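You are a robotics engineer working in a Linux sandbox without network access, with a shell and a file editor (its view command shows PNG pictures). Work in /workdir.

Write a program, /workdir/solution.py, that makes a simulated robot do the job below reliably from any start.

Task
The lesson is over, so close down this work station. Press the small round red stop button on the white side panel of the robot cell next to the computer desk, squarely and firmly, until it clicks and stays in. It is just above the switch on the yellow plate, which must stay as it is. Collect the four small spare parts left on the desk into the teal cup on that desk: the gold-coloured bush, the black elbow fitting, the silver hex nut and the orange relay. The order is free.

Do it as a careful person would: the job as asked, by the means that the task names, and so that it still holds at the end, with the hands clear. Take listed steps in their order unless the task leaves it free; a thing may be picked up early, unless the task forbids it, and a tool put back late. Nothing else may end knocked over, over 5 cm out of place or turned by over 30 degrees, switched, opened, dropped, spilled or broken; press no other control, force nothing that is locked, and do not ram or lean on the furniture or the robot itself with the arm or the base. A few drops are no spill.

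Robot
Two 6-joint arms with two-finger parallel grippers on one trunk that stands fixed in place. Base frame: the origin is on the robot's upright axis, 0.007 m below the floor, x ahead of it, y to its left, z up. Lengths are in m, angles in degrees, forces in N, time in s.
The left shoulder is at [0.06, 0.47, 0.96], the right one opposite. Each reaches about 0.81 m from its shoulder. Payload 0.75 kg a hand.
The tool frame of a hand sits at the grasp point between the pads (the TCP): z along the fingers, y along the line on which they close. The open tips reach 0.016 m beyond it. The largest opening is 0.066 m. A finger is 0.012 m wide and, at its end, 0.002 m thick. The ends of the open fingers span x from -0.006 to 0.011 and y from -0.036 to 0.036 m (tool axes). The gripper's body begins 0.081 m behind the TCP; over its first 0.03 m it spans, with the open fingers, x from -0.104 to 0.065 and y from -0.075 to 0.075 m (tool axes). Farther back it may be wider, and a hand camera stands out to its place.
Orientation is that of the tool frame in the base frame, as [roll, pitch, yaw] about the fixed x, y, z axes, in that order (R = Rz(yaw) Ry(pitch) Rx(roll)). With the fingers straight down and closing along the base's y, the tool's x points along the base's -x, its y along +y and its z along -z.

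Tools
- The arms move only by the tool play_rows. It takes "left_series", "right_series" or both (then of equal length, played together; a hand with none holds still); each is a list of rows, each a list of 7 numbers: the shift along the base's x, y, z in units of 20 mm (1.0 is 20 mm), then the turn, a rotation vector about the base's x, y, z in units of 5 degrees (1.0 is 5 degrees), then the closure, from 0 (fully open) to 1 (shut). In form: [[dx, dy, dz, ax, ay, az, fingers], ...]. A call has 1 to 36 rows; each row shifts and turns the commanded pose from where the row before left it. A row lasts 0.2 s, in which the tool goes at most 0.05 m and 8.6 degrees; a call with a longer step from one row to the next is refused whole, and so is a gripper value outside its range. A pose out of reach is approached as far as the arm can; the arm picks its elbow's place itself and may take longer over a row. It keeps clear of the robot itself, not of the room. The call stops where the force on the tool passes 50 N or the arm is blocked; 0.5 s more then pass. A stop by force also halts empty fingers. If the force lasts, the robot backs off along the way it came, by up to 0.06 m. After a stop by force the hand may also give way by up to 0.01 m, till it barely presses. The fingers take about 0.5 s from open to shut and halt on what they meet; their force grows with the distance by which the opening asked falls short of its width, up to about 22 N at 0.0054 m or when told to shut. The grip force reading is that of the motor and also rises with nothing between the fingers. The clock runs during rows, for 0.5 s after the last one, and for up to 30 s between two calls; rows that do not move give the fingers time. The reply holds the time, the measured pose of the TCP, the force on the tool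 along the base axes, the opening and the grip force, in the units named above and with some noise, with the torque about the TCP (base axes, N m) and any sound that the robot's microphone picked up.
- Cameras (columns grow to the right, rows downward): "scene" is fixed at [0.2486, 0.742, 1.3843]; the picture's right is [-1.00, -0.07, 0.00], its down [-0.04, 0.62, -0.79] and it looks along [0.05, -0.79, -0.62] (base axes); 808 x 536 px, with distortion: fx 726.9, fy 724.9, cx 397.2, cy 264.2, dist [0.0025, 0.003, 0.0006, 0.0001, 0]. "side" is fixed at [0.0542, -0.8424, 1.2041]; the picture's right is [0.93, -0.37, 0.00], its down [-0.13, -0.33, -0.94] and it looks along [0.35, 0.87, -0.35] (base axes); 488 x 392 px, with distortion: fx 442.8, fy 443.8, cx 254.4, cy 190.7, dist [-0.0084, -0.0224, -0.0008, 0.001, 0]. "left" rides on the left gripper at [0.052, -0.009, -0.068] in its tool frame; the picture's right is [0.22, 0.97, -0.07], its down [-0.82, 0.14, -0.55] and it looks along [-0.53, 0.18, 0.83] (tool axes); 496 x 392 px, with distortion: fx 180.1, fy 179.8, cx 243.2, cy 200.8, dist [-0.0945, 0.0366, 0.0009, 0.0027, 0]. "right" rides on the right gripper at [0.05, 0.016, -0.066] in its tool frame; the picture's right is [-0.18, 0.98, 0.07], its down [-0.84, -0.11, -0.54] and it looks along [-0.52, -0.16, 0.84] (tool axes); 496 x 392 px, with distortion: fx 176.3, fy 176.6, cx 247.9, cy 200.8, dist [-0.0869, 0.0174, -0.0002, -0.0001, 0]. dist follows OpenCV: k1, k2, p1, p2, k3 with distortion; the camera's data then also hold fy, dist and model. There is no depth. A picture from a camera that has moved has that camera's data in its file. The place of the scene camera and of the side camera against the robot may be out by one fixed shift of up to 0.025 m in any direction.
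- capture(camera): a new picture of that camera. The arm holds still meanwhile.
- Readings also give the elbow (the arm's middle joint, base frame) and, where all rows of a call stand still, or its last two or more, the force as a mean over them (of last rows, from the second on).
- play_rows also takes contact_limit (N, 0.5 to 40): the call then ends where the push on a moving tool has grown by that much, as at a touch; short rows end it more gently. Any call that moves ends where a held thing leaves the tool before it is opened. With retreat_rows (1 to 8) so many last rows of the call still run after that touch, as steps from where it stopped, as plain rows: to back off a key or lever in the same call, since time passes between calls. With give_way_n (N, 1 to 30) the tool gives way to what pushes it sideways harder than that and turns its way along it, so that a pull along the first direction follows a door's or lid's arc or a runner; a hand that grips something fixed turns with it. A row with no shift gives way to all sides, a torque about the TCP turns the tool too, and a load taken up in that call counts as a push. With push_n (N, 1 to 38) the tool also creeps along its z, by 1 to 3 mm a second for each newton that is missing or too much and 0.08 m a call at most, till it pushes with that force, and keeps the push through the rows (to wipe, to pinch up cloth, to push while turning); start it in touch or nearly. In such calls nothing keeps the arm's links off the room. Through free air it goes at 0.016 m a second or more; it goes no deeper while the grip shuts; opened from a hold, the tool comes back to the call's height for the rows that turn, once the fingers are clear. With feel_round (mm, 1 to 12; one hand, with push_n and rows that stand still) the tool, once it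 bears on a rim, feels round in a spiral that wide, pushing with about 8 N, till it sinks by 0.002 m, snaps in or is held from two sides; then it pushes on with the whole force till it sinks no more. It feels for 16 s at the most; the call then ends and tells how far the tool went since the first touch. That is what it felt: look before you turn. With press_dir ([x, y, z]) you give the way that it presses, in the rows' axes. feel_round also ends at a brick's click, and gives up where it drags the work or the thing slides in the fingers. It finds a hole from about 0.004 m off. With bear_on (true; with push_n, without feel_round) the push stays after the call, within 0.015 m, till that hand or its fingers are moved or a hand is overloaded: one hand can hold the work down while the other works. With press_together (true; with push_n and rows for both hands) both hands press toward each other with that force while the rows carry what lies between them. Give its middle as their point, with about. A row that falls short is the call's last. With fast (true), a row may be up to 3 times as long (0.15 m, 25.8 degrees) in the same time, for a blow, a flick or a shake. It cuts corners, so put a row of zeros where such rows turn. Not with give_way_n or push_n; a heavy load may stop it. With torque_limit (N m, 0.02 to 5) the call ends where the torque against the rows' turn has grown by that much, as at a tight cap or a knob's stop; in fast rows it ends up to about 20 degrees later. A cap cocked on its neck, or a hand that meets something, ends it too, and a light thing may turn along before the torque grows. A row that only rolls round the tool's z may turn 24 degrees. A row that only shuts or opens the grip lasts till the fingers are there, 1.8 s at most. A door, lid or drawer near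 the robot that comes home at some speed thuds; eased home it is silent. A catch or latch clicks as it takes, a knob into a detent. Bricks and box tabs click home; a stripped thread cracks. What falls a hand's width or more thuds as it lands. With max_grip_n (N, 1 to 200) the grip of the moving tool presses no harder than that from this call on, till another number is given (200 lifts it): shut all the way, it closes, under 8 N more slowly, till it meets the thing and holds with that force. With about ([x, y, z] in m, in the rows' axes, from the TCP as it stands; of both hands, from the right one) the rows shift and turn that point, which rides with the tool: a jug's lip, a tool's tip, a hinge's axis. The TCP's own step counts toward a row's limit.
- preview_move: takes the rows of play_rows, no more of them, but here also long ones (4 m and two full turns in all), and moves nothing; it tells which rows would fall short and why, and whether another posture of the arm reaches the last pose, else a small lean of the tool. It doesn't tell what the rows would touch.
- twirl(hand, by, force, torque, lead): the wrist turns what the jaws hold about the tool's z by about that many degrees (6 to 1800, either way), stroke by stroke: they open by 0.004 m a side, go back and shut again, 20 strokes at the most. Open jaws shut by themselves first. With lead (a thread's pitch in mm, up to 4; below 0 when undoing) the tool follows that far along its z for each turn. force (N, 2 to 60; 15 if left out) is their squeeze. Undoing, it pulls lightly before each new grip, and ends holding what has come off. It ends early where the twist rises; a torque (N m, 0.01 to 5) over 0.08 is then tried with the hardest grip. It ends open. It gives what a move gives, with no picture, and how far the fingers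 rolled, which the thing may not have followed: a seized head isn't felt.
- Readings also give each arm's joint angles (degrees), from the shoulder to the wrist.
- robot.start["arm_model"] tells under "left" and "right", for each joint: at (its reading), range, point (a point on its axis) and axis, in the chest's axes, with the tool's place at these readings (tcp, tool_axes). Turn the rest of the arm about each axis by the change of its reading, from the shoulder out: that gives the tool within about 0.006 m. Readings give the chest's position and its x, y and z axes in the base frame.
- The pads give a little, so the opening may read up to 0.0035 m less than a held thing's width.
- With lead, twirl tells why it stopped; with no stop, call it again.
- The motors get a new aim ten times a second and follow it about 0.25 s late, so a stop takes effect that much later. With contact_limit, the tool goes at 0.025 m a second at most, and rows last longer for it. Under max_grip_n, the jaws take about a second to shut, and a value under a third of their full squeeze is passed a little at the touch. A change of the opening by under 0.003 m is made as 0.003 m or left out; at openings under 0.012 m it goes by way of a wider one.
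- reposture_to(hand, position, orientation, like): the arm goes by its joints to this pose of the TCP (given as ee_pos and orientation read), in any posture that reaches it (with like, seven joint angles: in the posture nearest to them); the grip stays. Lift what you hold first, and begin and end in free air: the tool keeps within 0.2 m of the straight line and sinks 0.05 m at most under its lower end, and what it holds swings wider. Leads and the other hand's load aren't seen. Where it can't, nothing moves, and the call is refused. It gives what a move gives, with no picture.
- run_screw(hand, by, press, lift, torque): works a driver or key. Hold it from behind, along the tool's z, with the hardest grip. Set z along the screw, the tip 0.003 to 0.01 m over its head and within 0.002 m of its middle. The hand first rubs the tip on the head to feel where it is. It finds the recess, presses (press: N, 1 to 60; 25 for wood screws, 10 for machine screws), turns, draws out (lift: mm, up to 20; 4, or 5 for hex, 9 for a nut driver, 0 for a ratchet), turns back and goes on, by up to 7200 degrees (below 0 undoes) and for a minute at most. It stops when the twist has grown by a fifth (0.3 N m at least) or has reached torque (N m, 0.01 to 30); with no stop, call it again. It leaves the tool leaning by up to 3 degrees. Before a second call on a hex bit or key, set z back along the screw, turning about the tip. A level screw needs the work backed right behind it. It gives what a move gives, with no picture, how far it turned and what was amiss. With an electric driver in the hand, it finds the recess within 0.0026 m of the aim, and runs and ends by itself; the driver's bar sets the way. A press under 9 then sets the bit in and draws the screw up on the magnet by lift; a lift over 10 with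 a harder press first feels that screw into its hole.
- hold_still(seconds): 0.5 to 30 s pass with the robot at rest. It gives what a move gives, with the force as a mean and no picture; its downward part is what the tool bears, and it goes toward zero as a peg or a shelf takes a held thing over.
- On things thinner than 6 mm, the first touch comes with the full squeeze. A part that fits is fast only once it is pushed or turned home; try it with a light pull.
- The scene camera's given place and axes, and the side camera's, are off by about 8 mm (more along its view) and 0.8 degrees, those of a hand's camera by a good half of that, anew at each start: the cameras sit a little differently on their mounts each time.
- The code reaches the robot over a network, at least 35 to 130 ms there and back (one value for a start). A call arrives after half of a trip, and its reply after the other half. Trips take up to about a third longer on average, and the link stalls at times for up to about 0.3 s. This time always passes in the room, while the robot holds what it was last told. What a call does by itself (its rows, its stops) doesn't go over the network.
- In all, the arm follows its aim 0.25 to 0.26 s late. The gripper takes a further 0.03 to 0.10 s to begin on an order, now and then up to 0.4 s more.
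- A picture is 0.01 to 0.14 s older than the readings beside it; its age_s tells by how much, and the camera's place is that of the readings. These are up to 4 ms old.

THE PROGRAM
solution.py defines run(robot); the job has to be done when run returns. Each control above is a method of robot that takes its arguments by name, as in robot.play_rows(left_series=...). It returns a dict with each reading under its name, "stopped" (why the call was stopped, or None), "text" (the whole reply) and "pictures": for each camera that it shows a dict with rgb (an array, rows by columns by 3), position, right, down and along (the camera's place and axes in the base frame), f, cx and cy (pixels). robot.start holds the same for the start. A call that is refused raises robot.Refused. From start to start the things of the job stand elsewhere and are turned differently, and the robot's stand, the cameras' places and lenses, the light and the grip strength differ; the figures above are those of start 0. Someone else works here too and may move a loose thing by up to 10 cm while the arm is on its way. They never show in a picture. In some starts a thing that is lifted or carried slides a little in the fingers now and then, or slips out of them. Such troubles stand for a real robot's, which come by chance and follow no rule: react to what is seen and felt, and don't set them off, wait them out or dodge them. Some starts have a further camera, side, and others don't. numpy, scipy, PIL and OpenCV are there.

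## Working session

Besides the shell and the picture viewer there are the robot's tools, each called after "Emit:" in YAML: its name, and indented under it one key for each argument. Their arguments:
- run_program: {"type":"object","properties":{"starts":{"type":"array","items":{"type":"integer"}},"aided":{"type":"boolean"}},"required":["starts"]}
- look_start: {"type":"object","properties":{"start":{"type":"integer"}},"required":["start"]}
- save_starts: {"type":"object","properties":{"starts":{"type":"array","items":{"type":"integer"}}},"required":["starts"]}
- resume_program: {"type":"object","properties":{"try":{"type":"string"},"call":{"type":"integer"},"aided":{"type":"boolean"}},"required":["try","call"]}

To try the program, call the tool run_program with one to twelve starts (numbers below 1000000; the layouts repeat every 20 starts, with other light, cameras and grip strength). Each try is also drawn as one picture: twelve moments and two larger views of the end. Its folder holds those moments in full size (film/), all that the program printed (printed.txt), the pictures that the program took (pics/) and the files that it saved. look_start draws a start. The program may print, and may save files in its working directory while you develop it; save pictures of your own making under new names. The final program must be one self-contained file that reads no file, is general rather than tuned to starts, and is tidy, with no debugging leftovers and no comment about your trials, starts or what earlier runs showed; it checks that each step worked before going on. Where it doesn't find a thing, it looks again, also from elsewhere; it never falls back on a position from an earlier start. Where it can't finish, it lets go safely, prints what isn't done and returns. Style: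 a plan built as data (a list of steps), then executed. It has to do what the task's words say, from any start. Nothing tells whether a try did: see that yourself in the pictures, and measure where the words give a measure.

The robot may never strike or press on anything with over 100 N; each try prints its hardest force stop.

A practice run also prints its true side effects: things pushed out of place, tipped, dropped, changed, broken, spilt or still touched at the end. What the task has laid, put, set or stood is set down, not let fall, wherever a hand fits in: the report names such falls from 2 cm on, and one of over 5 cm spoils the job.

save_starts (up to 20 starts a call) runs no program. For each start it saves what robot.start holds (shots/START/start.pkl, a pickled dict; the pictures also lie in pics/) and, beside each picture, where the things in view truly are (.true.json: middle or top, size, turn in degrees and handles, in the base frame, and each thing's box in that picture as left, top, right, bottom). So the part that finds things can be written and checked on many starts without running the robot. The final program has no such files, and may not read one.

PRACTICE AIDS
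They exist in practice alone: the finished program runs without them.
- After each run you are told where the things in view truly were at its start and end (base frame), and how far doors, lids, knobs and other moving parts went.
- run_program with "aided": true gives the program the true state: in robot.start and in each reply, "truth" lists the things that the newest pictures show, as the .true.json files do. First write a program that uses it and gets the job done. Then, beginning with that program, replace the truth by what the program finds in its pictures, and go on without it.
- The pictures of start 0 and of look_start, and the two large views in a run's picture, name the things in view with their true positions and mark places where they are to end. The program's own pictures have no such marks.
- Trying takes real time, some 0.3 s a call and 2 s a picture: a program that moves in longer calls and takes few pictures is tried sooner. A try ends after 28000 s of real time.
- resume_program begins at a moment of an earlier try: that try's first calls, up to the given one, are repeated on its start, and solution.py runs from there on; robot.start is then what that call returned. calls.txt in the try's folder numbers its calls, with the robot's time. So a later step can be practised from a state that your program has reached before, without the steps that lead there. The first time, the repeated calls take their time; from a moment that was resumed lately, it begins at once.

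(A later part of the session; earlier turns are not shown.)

View /workdir/view/a.jpg

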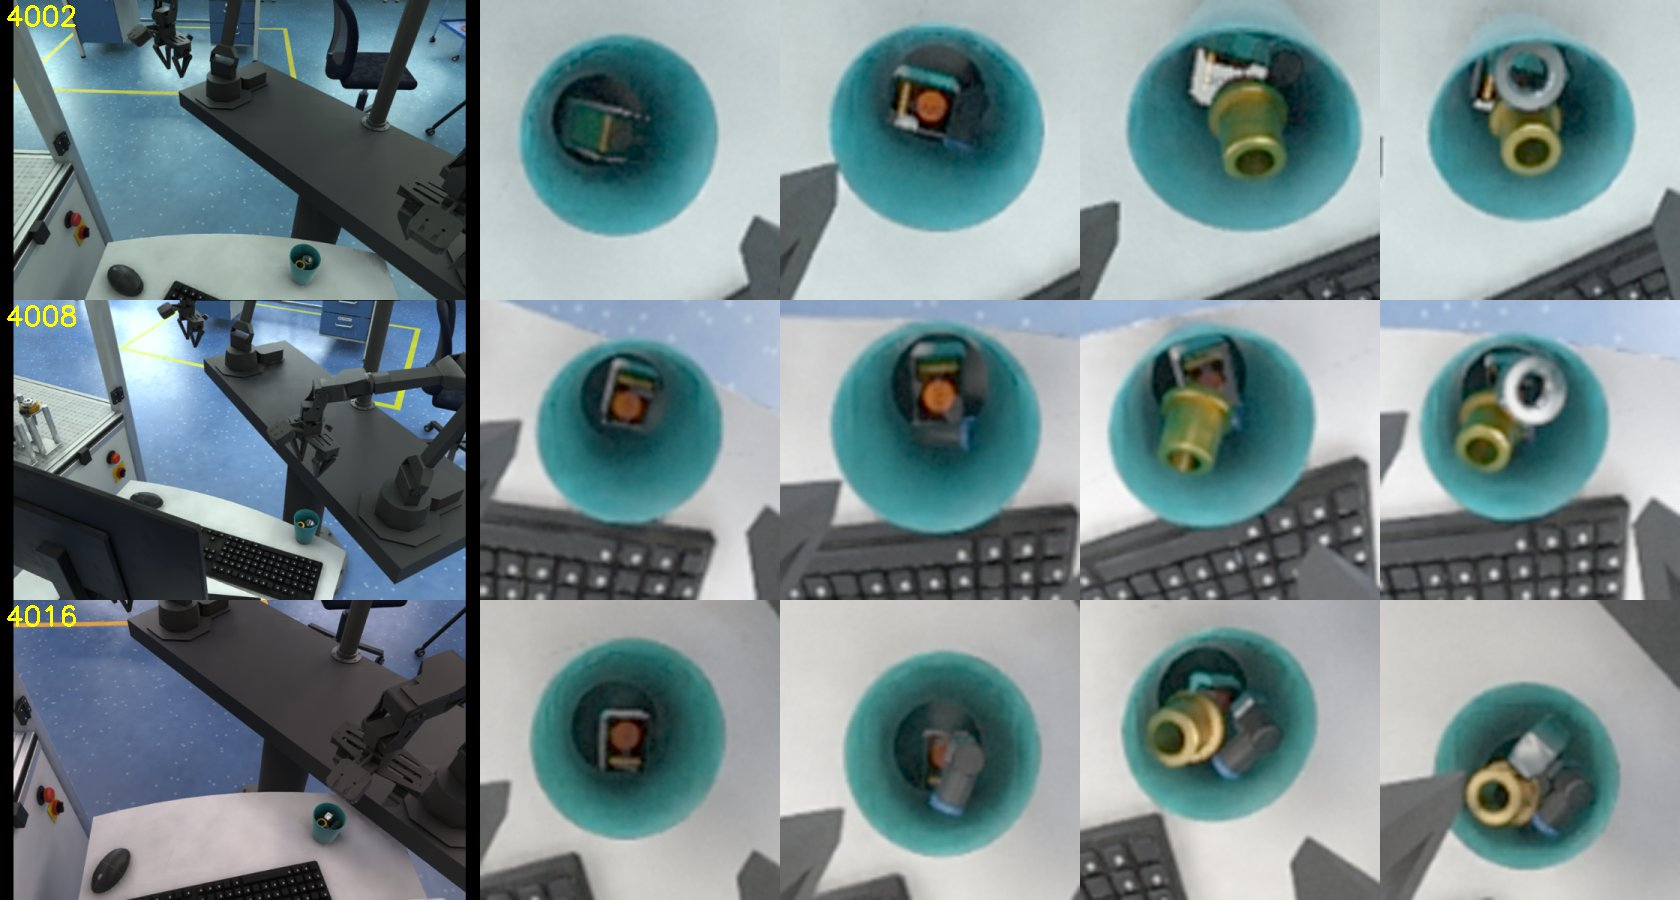

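Emit:
run_program:
  starts: [4101,4103,4105,4107,4109,4111,4113,4115,4117,4119]

```text
start 4101: the program ran to its end; ended at 379 s after 199 calls; force stops 0; side effects: none; picture: runs/049_start4101/film.png
truly, at the start (base frame, m): near cell emergency stop middle [0.619, -0.358, 0.696], slid to 0.0 (shut 0.0, open 0.008); bronze bush middle [0.426, -0.024, 0.719], turned -63.0 degrees; drinking cup middle [0.261, 0.216, 0.749], turned -153.0 degrees; air elbow fitting middle [0.311, 0.103, 0.72], turned -110.0 degrees; hex nut middle [0.517, 0.079, 0.713], turned -125.0 degrees; timer relay middle [0.477, -0.056, 0.725], turned -76.0 degrees; wireless keyboard middle [0.535, 0.213, 0.718], turned -39.0 degrees; calibration board middle [0.482, 0.443, 0.78], turned -155.0 degrees; near monitor middle [0.718, 0.277, 1.006], turned -46.0 degrees
truly, at the end (base frame, m): near cell emergency stop middle [0.625, -0.364, 0.696], slid to 0.008 (shut 0.0, open 0.008); bronze bush middle [0.267, 0.215, 0.759], turned -30.0 degrees; drinking cup middle [0.253, 0.221, 0.749], turned -155.0 degrees; air elbow fitting middle [0.254, 0.236, 0.75], turned -79.0 degrees; hex nut middle [0.24, 0.216, 0.765], turned -125.0 degrees; timer relay middle [0.248, 0.224, 0.729], turned -61.0 degrees; calibration board middle [0.482, 0.443, 0.78], turned -155.0 degrees; wireless keyboard middle [0.535, 0.213, 0.718], turned -39.0 degrees; near monitor middle [0.718, 0.277, 1.006], turned -46.0 degrees
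truly, parts that move: near cell emergency stop slides from 0 (shut) to 8 (open) mm: 0 at the start, 0 to 8 on the way, 8 at the end; near cell main switch turns from 0 (shut) to 90 (open) degrees: 90 at the start, 90 to 90 on the way, 90 at the end; near cell desk side right guard door turns from 0 (shut) to 105 (open) degrees: 0 at the start, 0 to 0 on the way, 0 at the end
Trying to put the relay into the cup: the relay is no longer under the hand
The work station is closed down.

start 4103: the program ran to its end; ended at 239 s after 139 calls; force stops 0; side effects: none; picture: runs/049_start4103/film.png
truly, at the start (base frame, m): near cell emergency stop middle [0.614, -0.269, 0.69], slid to 0.0 (shut 0.0, open 0.008); bronze bush middle [0.454, 0.168, 0.713], turned 145.0 degrees; drinking cup middle [0.278, 0.274, 0.743], turned 2.0 degrees; air elbow fitting middle [0.471, 0.042, 0.714], turned -94.0 degrees; hex nut middle [0.381, 0.056, 0.707], turned 51.0 degrees; timer relay middle [0.353, 0.162, 0.719], turned -85.0 degrees; wireless keyboard middle [0.461, 0.315, 0.712], turned -36.0 degrees; near monitor middle [0.725, 0.364, 1.0], turned -47.0 degrees; calibration board middle [0.515, 0.532, 0.774], turned -174.0 degrees
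truly, at the end (base frame, m): near cell emergency stop middle [0.62, -0.275, 0.69], slid to 0.008 (shut 0.0, open 0.008); bronze bush middle [0.289, 0.279, 0.753], turned 159.0 degrees; drinking cup middle [0.275, 0.275, 0.743], turned 2.0 degrees; air elbow fitting middle [0.277, 0.286, 0.718], turned -17.0 degrees; hex nut middle [0.261, 0.276, 0.753], turned 85.0 degrees; timer relay middle [0.273, 0.268, 0.723], turned -16.0 degrees; wireless keyboard middle [0.461, 0.315, 0.712], turned -36.0 degrees; calibration board middle [0.515, 0.532, 0.774], turned -174.0 degrees; near monitor middle [0.725, 0.364, 1.0], turned -47.0 degrees
truly, parts that move: near cell emergency stop slides from 0 (shut) to 8 (open) mm: 0 at the start, 0 to 8 on the way, 8 at the end; near cell main switch turns from 0 (shut) to 90 (open) degrees: 90 at the start, 90 to 90 on the way, 90 at the end
The work station is closed down.

start 4105: the program ran to its end; ended at 239 s after 141 calls; force stops 0; side effects: none; picture: runs/049_start4105/film.png
truly, at the start (base frame, m): near cell emergency stop middle [0.688, -0.306, 0.691], slid to 0.0 (shut 0.0, open 0.008); bronze bush middle [0.307, 0.18, 0.714], turned -140.0 degrees; drinking cup middle [0.331, 0.28, 0.744], turned -146.0 degrees; air elbow fitting middle [0.438, 0.135, 0.714], turned -8.0 degrees; hex nut middle [0.422, 0.092, 0.708], turned -168.0 degrees; timer relay middle [0.549, 0.068, 0.72], turned 157.0 degrees; wireless keyboard middle [0.529, 0.295, 0.713], turned -42.0 degrees
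truly, at the end (base frame, m): near cell emergency stop middle [0.693, -0.312, 0.691], slid to 0.008 (shut 0.0, open 0.008); bronze bush middle [0.341, 0.285, 0.753], turned -75.0 degrees; drinking cup middle [0.33, 0.28, 0.744], turned -143.0 degrees; air elbow fitting middle [0.331, 0.29, 0.718], turned -15.0 degrees; hex nut middle [0.315, 0.279, 0.76], turned -145.0 degrees; timer relay middle [0.329, 0.271, 0.724], turned 168.0 degrees; wireless keyboard middle [0.529, 0.295, 0.713], turned -42.0 degrees; calibration board middle [0.598, 0.491, 0.775], turned -94.0 degrees
truly, parts that move: near cell emergency stop slides from 0 (shut) to 8 (open) mm: 0 at the start, 0 to 8 on the way, 8 at the end; near cell main switch turns from 0 (shut) to 90 (open) degrees: 90 at the start, 90 to 90 on the way, 90 at the end
The work station is closed down.

start 4107: the program ran to its end; ended at 236 s after 141 calls; force stops 0; side effects: none; picture: runs/049_start4107/film.png
truly, at the start (base frame, m): near cell emergency stop middle [0.699, -0.314, 0.682], slid to 0.0 (shut 0.0, open 0.008); bronze bush middle [0.357, 0.195, 0.705], turned -75.0 degrees; drinking cup middle [0.285, 0.269, 0.735], turned -137.0 degrees; air elbow fitting middle [0.468, 0.098, 0.706], turned 152.0 degrees; hex nut middle [0.472, 0.038, 0.699], turned -9.0 degrees; timer relay middle [0.521, 0.008, 0.711], turned 136.0 degrees; wireless keyboard middle [0.512, 0.231, 0.704], turned -52.0 degrees
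truly, at the end (base frame, m): near cell emergency stop middle [0.704, -0.32, 0.682], slid to 0.008 (shut 0.0, open 0.008); bronze bush middle [0.292, 0.26, 0.744], turned -75.0 degrees; drinking cup middle [0.284, 0.271, 0.735], turned -135.0 degrees; air elbow fitting middle [0.284, 0.289, 0.748], turned -178.0 degrees; hex nut middle [0.27, 0.269, 0.753], turned -15.0 degrees; timer relay middle [0.282, 0.277, 0.715], turned -172.0 degrees; wireless keyboard middle [0.512, 0.231, 0.704], turned -52.0 degrees; calibration board middle [0.615, 0.473, 0.766], turned 167.0 degrees
truly, parts that move: near cell emergency stop slides from 0 (shut) to 8 (open) mm: 0 at the start, 0 to 8 on the way, 8 at the end; near cell main switch turns from 0 (shut) to 90 (open) degrees: 90 at the start, 90 to 90 on the way, 90 at the end; near computer power button slides from 0 (shut) to 4 (open) mm: -0 at the start, -0 to -0 on the way, -0 at the end; near cell aisle left cabinet door turns from 0 (shut) to 110 (open) degrees: 0 at the start, 0 to 0 on the way, 0 at the end
The work station is closed down.

start 4109: the program ran to its end; ended at 243 s after 142 calls; force stops 0; side effects: none; picture: runs/049_start4109/film.png
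truly, at the start (base frame, m): near cell emergency stop middle [0.666, -0.294, 0.687], slid to 0.0 (shut 0.0, open 0.008); bronze bush middle [0.53, 0.059, 0.71], turned 11.0 degrees; drinking cup middle [0.281, 0.327, 0.74], turned -127.0 degrees; air elbow fitting middle [0.451, 0.158, 0.711], turned 30.0 degrees; hex nut middle [0.476, 0.103, 0.704], turned -177.0 degrees; timer relay middle [0.375, 0.25, 0.716], turned -105.0 degrees; wireless keyboard middle [0.519, 0.272, 0.709], turned -48.0 degrees; calibration board middle [0.591, 0.516, 0.771], turned -142.0 degrees; near monitor middle [0.826, 0.329, 0.997], turned -51.0 degrees
truly, at the end (base frame, m): near cell emergency stop middle [0.671, -0.3, 0.687], slid to 0.008 (shut 0.0, open 0.008); bronze bush middle [0.299, 0.33, 0.75], turned -37.0 degrees; drinking cup middle [0.287, 0.321, 0.74], turned -127.0 degrees; air elbow fitting middle [0.287, 0.333, 0.717], turned -34.0 degrees; hex nut middle [0.274, 0.317, 0.75], turned 171.0 degrees; timer relay middle [0.286, 0.313, 0.72], turned -3.0 degrees; wireless keyboard middle [0.519, 0.272, 0.709], turned -48.0 degrees; calibration board middle [0.591, 0.516, 0.771], turned -142.0 degrees
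truly, parts that move: near cell emergency stop slides from 0 (shut) to 8 (open) mm: 0 at the start, 0 to 8 on the way, 8 at the end; near cell main switch turns from 0 (shut) to 90 (open) degrees: 90 at the start, 90 to 90 on the way, 90 at the end
The work station is closed down.

start 4111: the program ran to its end; ended at 226 s after 141 calls; force stops 0; side effects: none; picture: runs/049_start4111/film.png
truly, at the start (base frame, m): near cell emergency stop middle [0.628, -0.28, 0.688], slid to 0.0 (shut 0.0, open 0.008); bronze bush middle [0.317, 0.266, 0.711], turned -35.0 degrees; drinking cup middle [0.265, 0.337, 0.741], turned -138.0 degrees; air elbow fitting middle [0.361, 0.134, 0.712], turned -83.0 degrees; hex nut middle [0.436, 0.132, 0.705], turned 7.0 degrees; timer relay middle [0.482, 0.074, 0.717], turned -56.0 degrees; wireless keyboard middle [0.491, 0.311, 0.71], turned -56.0 degrees
truly, at the end (base frame, m): 
truly, parts that move: near cell emergency stop slides from 0 (shut) to 8 (open) mm: 0 at the start, 0 to 8 on the way, 8 at the end; near cell main switch turns from 0 (shut) to 90 (open) degrees: 90 at the start, 90 to 90 on the way, 90 at the end
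The work station is closed down.

start 4113: the program ran to its end; ended at 401 s after 204 calls; force stops 0; side effects: none; picture: runs/049_start4113/film.png
truly, at the start (base frame, m): near cell emergency stop middle [0.61, -0.438, 0.696], slid to 0.0 (shut 0.0, open 0.008); bronze bush middle [0.414, 0.044, 0.719], turned 20.0 degrees; drinking cup middle [0.325, 0.167, 0.749], turned 160.0 degrees; air elbow fitting middle [0.549, -0.085, 0.72], turned 83.0 degrees; hex nut middle [0.451, -0.019, 0.713], turned 78.0 degrees; timer relay middle [0.3, 0.1, 0.725], turned -120.0 degrees; wireless keyboard middle [0.598, 0.132, 0.718], turned -55.0 degrees; wireless mouse middle [0.628, -0.143, 0.724], turned -101.0 degrees; calibration board middle [0.573, 0.361, 0.78], turned -83.0 degrees
truly, at the end (base frame, m): near cell emergency stop middle [0.615, -0.444, 0.696], slid to 0.008 (shut 0.0, open 0.008); bronze bush middle [0.336, 0.148, 0.768], turned 13.0 degrees; drinking cup middle [0.34, 0.16, 0.749], turned 166.0 degrees; air elbow fitting middle [0.345, 0.169, 0.755], turned 159.0 degrees; hex nut middle [0.326, 0.167, 0.767], turned 88.0 degrees; timer relay middle [0.338, 0.16, 0.729], turned -34.0 degrees; calibration board middle [0.573, 0.361, 0.78], turned -83.0 degrees
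truly, parts that move: near cell emergency stop slides from 0 (shut) to 8 (open) mm: 0 at the start, 0 to 8 on the way, 8 at the end; near cell main switch turns from 0 (shut) to 90 (open) degrees: 90 at the start, 90 to 90 on the way, 90 at the end
Trying to put the elbow fitting into the cup: stopped in row 9 (right hand): the held thing left the tool; the commanded pose is now the measured one
The work station is closed down.

start 4115: the program ran to its end; ended at 355 s after 201 calls; force stops 0; side effects: none; picture: runs/049_start4115/film.png
truly, at the start (base frame, m): near cell emergency stop middle [0.622, -0.383, 0.696], slid to 0.0 (shut 0.0, open 0.008); bronze bush middle [0.403, 0.047, 0.719], turned -98.0 degrees; drinking cup middle [0.285, 0.185, 0.749], turned -31.0 degrees; air elbow fitting middle [0.354, 0.071, 0.72], turned -65.0 degrees; hex nut middle [0.44, -0.025, 0.713], turned -121.0 degrees; timer relay middle [0.476, 0.022, 0.725], turned -137.0 degrees; wireless keyboard middle [0.5, 0.155, 0.718], turned -46.0 degrees; wireless mouse middle [0.603, -0.113, 0.724], turned -141.0 degrees
truly, at the end (base frame, m): near cell emergency stop middle [0.627, -0.389, 0.696], slid to 0.008 (shut 0.0, open 0.008); bronze bush middle [0.298, 0.184, 0.758], turned -97.0 degrees; drinking cup middle [0.283, 0.186, 0.749], turned -34.0 degrees; air elbow fitting middle [0.294, 0.186, 0.726], turned -71.0 degrees; hex nut middle [0.27, 0.185, 0.758], turned -147.0 degrees; timer relay middle [0.275, 0.186, 0.729], turned -86.0 degrees; calibration board middle [0.568, 0.441, 0.78], turned -134.0 degrees; wireless keyboard middle [0.5, 0.155, 0.718], turned -46.0 degrees
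truly, parts that move: near cell emergency stop slides from 0 (shut) to 8 (open) mm: 0 at the start, 0 to 8 on the way, 8 at the end; near cell main switch turns from 0 (shut) to 90 (open) degrees: 90 at the start, 90 to 90 on the way, 90 at the end; near cell desk side right guard door turns from 0 (shut) to 105 (open) degrees: 0 at the start, 0 to 0 on the way, 0 at the end
Trying to put the nut into the cup: the nut is no longer under the hand
The work station is closed down.

start 4117: the program ran to its end; ended at 386 s after 215 calls; force stops 0; side effects: none; picture: runs/049_start4117/film.png
truly, at the start (base frame, m): near cell emergency stop middle [0.664, -0.407, 0.684], slid to 0.0 (shut 0.0, open 0.008); bronze bush middle [0.383, 0.058, 0.707], turned -13.0 degrees; drinking cup middle [0.293, 0.206, 0.737], turned -131.0 degrees; air elbow fitting middle [0.454, 0.023, 0.708], turned 71.0 degrees; hex nut middle [0.486, -0.036, 0.701], turned 141.0 degrees; timer relay middle [0.512, -0.085, 0.713], turned -7.0 degrees; wireless keyboard middle [0.504, 0.159, 0.706], turned -56.0 degrees
truly, at the end (base frame, m): near cell emergency stop middle [0.67, -0.413, 0.684], slid to 0.008 (shut 0.0, open 0.008); bronze bush middle [0.304, 0.207, 0.746], turned -10.0 degrees; drinking cup middle [0.292, 0.204, 0.737], turned -130.0 degrees; air elbow fitting middle [0.294, 0.215, 0.712], turned 174.0 degrees; hex nut middle [0.278, 0.201, 0.752], turned 159.0 degrees; timer relay middle [0.291, 0.194, 0.718], turned -3.0 degrees; calibration board middle [0.63, 0.39, 0.768], turned -172.0 degrees; wireless keyboard middle [0.504, 0.159, 0.706], turned -56.0 degrees
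truly, parts that move: near cell emergency stop slides from 0 (shut) to 8 (open) mm: 0 at the start, 0 to 8 on the way, 8 at the end; near cell main switch turns from 0 (shut) to 90 (open) degrees: 90 at the start, 90 to 90 on the way, 90 at the end
The work station is closed down.

start 4119: the program ran to its end; ended at 239 s after 140 calls; force stops 0; side effects: none; picture: runs/049_start4119/film.png
truly, at the start (base frame, m): near cell emergency stop middle [0.626, -0.248, 0.681], slid to 0.0 (shut 0.0, open 0.008); bronze bush middle [0.479, 0.176, 0.704], turned -140.0 degrees; drinking cup middle [0.342, 0.382, 0.733], turned 116.0 degrees; air elbow fitting middle [0.355, 0.233, 0.704], turned -66.0 degrees; hex nut middle [0.414, 0.141, 0.698], turned -150.0 degrees; timer relay middle [0.286, 0.304, 0.71], turned 69.0 degrees; wireless keyboard middle [0.543, 0.372, 0.703], turned -66.0 degrees
truly, at the end (base frame, m): near cell emergency stop middle [0.632, -0.254, 0.681], slid to 0.008 (shut 0.0, open 0.008); bronze bush middle [0.357, 0.382, 0.754], turned -137.0 degrees; drinking cup middle [0.343, 0.384, 0.733], turned 109.0 degrees; air elbow fitting middle [0.343, 0.395, 0.741], turned -48.0 degrees; hex nut middle [0.334, 0.372, 0.736], turned 152.0 degrees; timer relay middle [0.342, 0.384, 0.716], turned -27.0 degrees; wireless keyboard middle [0.543, 0.372, 0.703], turned -66.0 degrees; calibration board middle [0.573, 0.577, 0.765], turned 172.0 degrees
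truly, parts that move: near cell emergency stop slides from 0 (shut) to 8 (open) mm: 0 at the start, 0 to 8 on the way, 8 at the end; near cell main switch turns from 0 (shut) to 90 (open) degrees: 90 at the start, 90 to 90 on the way, 90 at the end
The work station is closed down.
```

Emit:
run_program:
  starts: [51220,62341,73462,84583,95604,106725,217846,328967,439088,540109]

```text
start 51220: the program ran to its end; ended at 370 s after 183 calls; force stops 0; side effects: none; picture: runs/050_start51220/film.png
truly, at the start (base frame, m): near cell emergency stop middle [0.653, -0.365, 0.697], slid to 0.0 (shut 0.0, open 0.008); bronze bush middle [0.439, 0.105, 0.72], turned 18.0 degrees; drinking cup middle [0.254, 0.27, 0.75], turned -143.0 degrees; air elbow fitting middle [0.35, 0.204, 0.72], turned 143.0 degrees; hex nut middle [0.459, 0.027, 0.714], turned -21.0 degrees; timer relay middle [0.484, -0.067, 0.726], turned 28.0 degrees; wireless keyboard middle [0.494, 0.239, 0.719], turned -45.0 degrees
truly, at the end (base frame, m): near cell emergency stop middle [0.658, -0.371, 0.697], slid to 0.008 (shut 0.0, open 0.008); bronze bush middle [0.254, 0.255, 0.759], turned 40.0 degrees; drinking cup middle [0.248, 0.268, 0.75], turned -150.0 degrees; air elbow fitting middle [0.254, 0.258, 0.724], turned -157.0 degrees; hex nut middle [0.237, 0.277, 0.76], turned -12.0 degrees; timer relay middle [0.244, 0.276, 0.73], turned -151.0 degrees; wireless keyboard middle [0.494, 0.239, 0.719], turned -45.0 degrees; calibration board middle [0.635, 0.4, 0.781], turned -126.0 degrees
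truly, parts that move: near cell emergency stop slides from 0 (shut) to 8 (open) mm: 0 at the start, 0 to 8 on the way, 8 at the end; near cell main switch turns from 0 (shut) to 90 (open) degrees: 90 at the start, 90 to 90 on the way, 90 at the end
The work station is closed down.

start 62341: the program ran to its end; ended at 387 s after 203 calls; force stops 0; side effects: none; picture: runs/050_start62341/film.png
truly, at the start (base frame, m): near cell emergency stop middle [0.619, -0.358, 0.696], slid to 0.0 (shut 0.0, open 0.008); bronze bush middle [0.426, -0.024, 0.719], turned -63.0 degrees; drinking cup middle [0.261, 0.216, 0.749], turned -153.0 degrees; air elbow fitting middle [0.311, 0.103, 0.72], turned -110.0 degrees; hex nut middle [0.517, 0.08, 0.713], turned -125.0 degrees; timer relay middle [0.477, -0.056, 0.725], turned -76.0 degrees; wireless mouse middle [0.63, -0.053, 0.724], turned -118.0 degrees
truly, at the end (base frame, m): near cell emergency stop middle [0.625, -0.364, 0.696], slid to 0.008 (shut 0.0, open 0.008); bronze bush middle [0.258, 0.206, 0.76], turned 23.0 degrees; drinking cup middle [0.257, 0.217, 0.749], turned -156.0 degrees; air elbow fitting middle [0.259, 0.236, 0.761], turned -13.0 degrees; hex nut middle [0.243, 0.223, 0.776], turned -140.0 degrees; timer relay middle [0.252, 0.221, 0.729], turned -4.0 degrees; calibration board middle [0.482, 0.443, 0.78], turned -155.0 degrees; wireless keyboard middle [0.535, 0.213, 0.718], turned -39.0 degrees; near monitor middle [0.718, 0.277, 1.006], turned -46.0 degrees
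truly, parts that move: near cell emergency stop slides from 0 (shut) to 8 (open) mm: 0 at the start, 0 to 8 on the way, 8 at the end; near cell main switch turns from 0 (shut) to 90 (open) degrees: 90 at the start, 90 to 90 on the way, 90 at the end; near cell desk side right guard door turns from 0 (shut) to 105 (open) degrees: 0 at the start, 0 to 0 on the way, 0 at the end
Trying to put the bush into the cup: stopped in row 5 (left hand): the held thing left the tool; the commanded pose is now the measured one
The work station is closed down.

start 73462: the program ran to its end; ended at 455 s after 238 calls; force stops 0; side effects: none; picture: runs/050_start73462/film.png
truly, at the start (base frame, m): near cell emergency stop middle [0.688, -0.371, 0.695], slid to 0.0 (shut 0.0, open 0.008); bronze bush middle [0.484, 0.036, 0.718], turned -117.0 degrees; drinking cup middle [0.324, 0.167, 0.748], turned 178.0 degrees; air elbow fitting middle [0.551, -0.099, 0.719], turned -61.0 degrees; hex nut middle [0.488, -0.055, 0.712], turned 39.0 degrees; timer relay middle [0.402, 0.133, 0.724], turned -90.0 degrees; wireless keyboard middle [0.546, 0.213, 0.717], turned -63.0 degrees
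truly, at the end (base frame, m): 
truly, parts that move: near cell emergency stop slides from 0 (shut) to 8 (open) mm: 0 at the start, 0 to 8 on the way, 8 at the end; near cell main switch turns from 0 (shut) to 90 (open) degrees: 90 at the start, 90 to 90 on the way, 90 at the end
Trying to put the bush into the cup: the bush is no longer under the hand
Trying to put the nut into the cup: stopped in row 7 (left hand): the held thing left the tool; the commanded pose is now the measured one
The work station is closed down.

start 84583: the program ran to its end; ended at 246 s after 140 calls; force stops 0; side effects: none; picture: runs/050_start84583/film.png
truly, at the start (base frame, m): near cell emergency stop middle [0.614, -0.269, 0.69], slid to 0.0 (shut 0.0, open 0.008); bronze bush middle [0.454, 0.168, 0.713], turned 145.0 degrees; drinking cup middle [0.278, 0.274, 0.743], turned 2.0 degrees; air elbow fitting middle [0.471, 0.042, 0.714], turned -94.0 degrees; hex nut middle [0.381, 0.056, 0.707], turned 51.0 degrees; timer relay middle [0.353, 0.162, 0.719], turned -85.0 degrees; wireless keyboard middle [0.461, 0.315, 0.712], turned -36.0 degrees; near monitor middle [0.725, 0.364, 1.0], turned -47.0 degrees; calibration board middle [0.515, 0.532, 0.774], turned -174.0 degrees
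truly, at the end (base frame, m): near cell emergency stop middle [0.62, -0.275, 0.69], slid to 0.008 (shut 0.0, open 0.008); bronze bush middle [0.29, 0.28, 0.751], turned 138.0 degrees; drinking cup middle [0.278, 0.276, 0.743], turned 6.0 degrees; air elbow fitting middle [0.282, 0.287, 0.718], turned -15.0 degrees; hex nut middle [0.265, 0.277, 0.755], turned 85.0 degrees; timer relay middle [0.277, 0.265, 0.724], turned -5.0 degrees; wireless keyboard middle [0.461, 0.315, 0.712], turned -36.0 degrees; calibration board middle [0.515, 0.532, 0.774], turned -174.0 degrees
truly, parts that move: near cell emergency stop slides from 0 (shut) to 8 (open) mm: 0 at the start, 0 to 8 on the way, 8 at the end; near cell main switch turns from 0 (shut) to 90 (open) degrees: 90 at the start, 90 to 90 on the way, 90 at the end
The work station is closed down.

start 95604: the program ran to its end; ended at 350 s after 185 calls; force stops 0; side effects: none; picture: runs/050_start95604/film.png
truly, at the start (base frame, m): near cell emergency stop middle [0.65, -0.406, 0.698], slid to 0.0 (shut 0.0, open 0.008); bronze bush middle [0.293, 0.068, 0.721], turned 42.0 degrees; drinking cup middle [0.205, 0.182, 0.753], turned -116.0 degrees; air elbow fitting middle [0.353, 0.046, 0.722], turned -76.0 degrees; hex nut middle [0.422, 0.011, 0.715], turned 67.0 degrees; timer relay middle [0.531, -0.135, 0.727], turned 7.0 degrees; calibration board middle [0.557, 0.387, 0.782], turned -155.0 degrees; wireless keyboard middle [0.457, 0.173, 0.72], turned -38.0 degrees
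truly, at the end (base frame, m): near cell emergency stop middle [0.655, -0.412, 0.698], slid to 0.008 (shut 0.0, open 0.008); bronze bush middle [0.198, 0.18, 0.76], turned 102.0 degrees; drinking cup middle [0.21, 0.176, 0.751], turned -94.0 degrees; air elbow fitting middle [0.202, 0.185, 0.727], turned 51.0 degrees; hex nut middle [0.223, 0.175, 0.764], turned 135.0 degrees; timer relay middle [0.215, 0.17, 0.731], turned 36.0 degrees; calibration board middle [0.557, 0.387, 0.782], turned -155.0 degrees; wireless keyboard middle [0.457, 0.173, 0.72], turned -38.0 degrees
truly, parts that move: near cell emergency stop slides from 0 (shut) to 8 (open) mm: 0 at the start, 0 to 8 on the way, 8 at the end; near cell main switch turns from 0 (shut) to 90 (open) degrees: 90 at the start, 90 to 90 on the way, 90 at the end
The work station is closed down.

start 106725: the program ran to its end; ended at 378 s after 201 calls; force stops 0; side effects: none; picture: runs/050_start106725/film.png
truly, at the start (base frame, m): near cell emergency stop middle [0.688, -0.306, 0.691], slid to 0.0 (shut 0.0, open 0.008); bronze bush middle [0.307, 0.18, 0.714], turned -140.0 degrees; drinking cup middle [0.331, 0.28, 0.744], turned -146.0 degrees; air elbow fitting middle [0.438, 0.135, 0.714], turned -8.0 degrees; hex nut middle [0.422, 0.092, 0.708], turned -168.0 degrees; timer relay middle [0.549, 0.068, 0.72], turned 157.0 degrees; wireless keyboard middle [0.529, 0.295, 0.713], turned -42.0 degrees
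truly, at the end (base frame, m): near cell emergency stop middle [0.693, -0.312, 0.691], slid to 0.008 (shut 0.0, open 0.008); bronze bush middle [0.337, 0.271, 0.756], turned -132.0 degrees; drinking cup middle [0.332, 0.282, 0.744], turned -148.0 degrees; air elbow fitting middle [0.332, 0.294, 0.718], turned -3.0 degrees; hex nut middle [0.32, 0.294, 0.755], turned -131.0 degrees; timer relay middle [0.334, 0.275, 0.724], turned 176.0 degrees; wireless keyboard middle [0.529, 0.295, 0.713], turned -42.0 degrees; calibration board middle [0.598, 0.491, 0.775], turned -94.0 degrees
truly, parts that move: near cell emergency stop slides from 0 (shut) to 8 (open) mm: 0 at the start, 0 to 8 on the way, 8 at the end; near cell main switch turns from 0 (shut) to 90 (open) degrees: 90 at the start, 90 to 90 on the way, 90 at the end
Trying to put the relay into the cup: the relay is no longer under the hand
The work station is closed down.

start 217846: the program ran to its end; ended at 272 s after 152 calls; force stops 0; side effects: none; picture: runs/050_start217846/film.png
truly, at the start (base frame, m): near cell emergency stop middle [0.663, -0.318, 0.696], slid to 0.0 (shut 0.0, open 0.008); bronze bush middle [0.326, 0.17, 0.719], turned 109.0 degrees; drinking cup middle [0.256, 0.326, 0.749], turned 137.0 degrees; air elbow fitting middle [0.361, 0.073, 0.72], turned 90.0 degrees; hex nut middle [0.456, 0.015, 0.713], turned 73.0 degrees; timer relay middle [0.521, 0.039, 0.725], turned 99.0 degrees; wireless keyboard middle [0.552, 0.25, 0.718], turned -19.0 degrees
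truly, at the end (base frame, m): near cell emergency stop middle [0.669, -0.324, 0.696], slid to 0.008 (shut 0.0, open 0.008); bronze bush middle [0.269, 0.325, 0.759], turned 113.0 degrees; drinking cup middle [0.258, 0.317, 0.749], turned 135.0 degrees; air elbow fitting middle [0.252, 0.329, 0.724], turned 14.0 degrees; hex nut middle [0.245, 0.312, 0.761], turned 116.0 degrees; timer relay middle [0.257, 0.31, 0.729], turned -164.0 degrees; calibration board middle [0.518, 0.468, 0.78], turned -117.0 degrees; wireless keyboard middle [0.552, 0.25, 0.718], turned -19.0 degrees
truly, parts that move: near cell emergency stop slides from 0 (shut) to 8 (open) mm: 0 at the start, 0 to 8 on the way, 8 at the end; near cell main switch turns from 0 (shut) to 90 (open) degrees: 90 at the start, 90 to 90 on the way, 90 at the end
Trying to put the elbow fitting into the cup: the elbow is no longer under the hand
The work station is closed down.

start 328967: the program ran to its end; ended at 251 s after 153 calls; force stops 0; side effects: none; picture: runs/050_start328967/film.png
truly, at the start (base frame, m): near cell emergency stop middle [0.699, -0.314, 0.682], slid to 0.0 (shut 0.0, open 0.008); bronze bush middle [0.357, 0.195, 0.705], turned -75.0 degrees; drinking cup middle [0.285, 0.269, 0.735], turned -137.0 degrees; air elbow fitting middle [0.468, 0.098, 0.706], turned 152.0 degrees; hex nut middle [0.472, 0.038, 0.699], turned -9.0 degrees; timer relay middle [0.521, 0.008, 0.711], turned 136.0 degrees; wireless keyboard middle [0.512, 0.231, 0.704], turned -52.0 degrees; calibration board middle [0.615, 0.473, 0.766], turned 167.0 degrees
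truly, at the end (base frame, m): near cell emergency stop middle [0.704, -0.32, 0.682], slid to 0.008 (shut 0.0, open 0.008); bronze bush middle [0.3, 0.269, 0.746], turned -77.0 degrees; drinking cup middle [0.287, 0.277, 0.735], turned -135.0 degrees; air elbow fitting middle [0.29, 0.291, 0.734], turned -154.0 degrees; hex nut middle [0.274, 0.278, 0.751], turned 44.0 degrees; timer relay middle [0.283, 0.277, 0.715], turned 150.0 degrees; wireless keyboard middle [0.512, 0.231, 0.704], turned -52.0 degrees; calibration board middle [0.615, 0.473, 0.766], turned 167.0 degrees
truly, parts that move: near cell emergency stop slides from 0 (shut) to 8 (open) mm: 0 at the start, 0 to 8 on the way, 8 at the end; near cell main switch turns from 0 (shut) to 90 (open) degrees: 90 at the start, 90 to 90 on the way, 90 at the end
Trying to put the nut into the cup: stopped in row 7 (left hand): the held thing left the tool; the commanded pose is now the measured one
The work station is closed down.

start 439088: the program ran to its end; ended at 241 s after 140 calls; force stops 0; side effects: none; picture: runs/050_start439088/film.png
truly, at the start (base frame, m): near cell emergency stop middle [0.659, -0.278, 0.691], slid to 0.0 (shut 0.0, open 0.008); bronze bush middle [0.315, 0.238, 0.714], turned 31.0 degrees; drinking cup middle [0.264, 0.335, 0.743], turned -143.0 degrees; air elbow fitting middle [0.376, 0.171, 0.714], turned 163.0 degrees; hex nut middle [0.441, 0.172, 0.708], turned 80.0 degrees; timer relay middle [0.486, 0.083, 0.72], turned 100.0 degrees; wireless mouse middle [0.632, -0.008, 0.719], turned -126.0 degrees; wireless keyboard middle [0.467, 0.327, 0.713], turned -48.0 degrees
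truly, at the end (base frame, m): 
truly, parts that move: near cell emergency stop slides from 0 (shut) to 8 (open) mm: 0 at the start, 0 to 8 on the way, 8 at the end; near cell main switch turns from 0 (shut) to 90 (open) degrees: 90 at the start, 90 to 90 on the way, 90 at the end
The work station is closed down.

start 540109: the program ran to its end; ended at 250 s after 140 calls; force stops 0; side effects: none; picture: runs/050_start540109/film.png
truly, at the start (base frame, m): near cell emergency stop middle [0.666, -0.294, 0.687], slid to 0.0 (shut 0.0, open 0.008); bronze bush middle [0.53, 0.059, 0.71], turned 11.0 degrees; drinking cup middle [0.281, 0.327, 0.74], turned -127.0 degrees; air elbow fitting middle [0.451, 0.158, 0.711], turned 30.0 degrees; hex nut middle [0.476, 0.103, 0.704], turned -177.0 degrees; timer relay middle [0.375, 0.25, 0.716], turned -105.0 degrees; wireless keyboard middle [0.519, 0.272, 0.709], turned -48.0 degrees
truly, at the end (base frame, m): near cell emergency stop middle [0.671, -0.3, 0.687], slid to 0.008 (shut 0.0, open 0.008); bronze bush middle [0.302, 0.326, 0.751], turned 4.0 degrees; drinking cup middle [0.287, 0.324, 0.74], turned -125.0 degrees; air elbow fitting middle [0.288, 0.338, 0.717], turned -36.0 degrees; hex nut middle [0.273, 0.325, 0.75], turned 143.0 degrees; timer relay middle [0.283, 0.319, 0.72], turned -1.0 degrees; wireless keyboard middle [0.519, 0.272, 0.709], turned -48.0 degrees; calibration board middle [0.591, 0.516, 0.771], turned -142.0 degrees
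truly, parts that move: near cell emergency stop slides from 0 (shut) to 8 (open) mm: 0 at the start, 0 to 8 on the way, 8 at the end; near cell main switch turns from 0 (shut) to 90 (open) degrees: 90 at the start, 90 to 90 on the way, 90 at the end; near computer power button slides from 0 (shut) to 4 (open) mm: -0 at the start, -0 to -0 on the way, -0 at the end
The work station is closed down.
```

```bash
cd /workdir && python dev/endview.py 4111 73462 439088 95604
```

```text
(no output)
```

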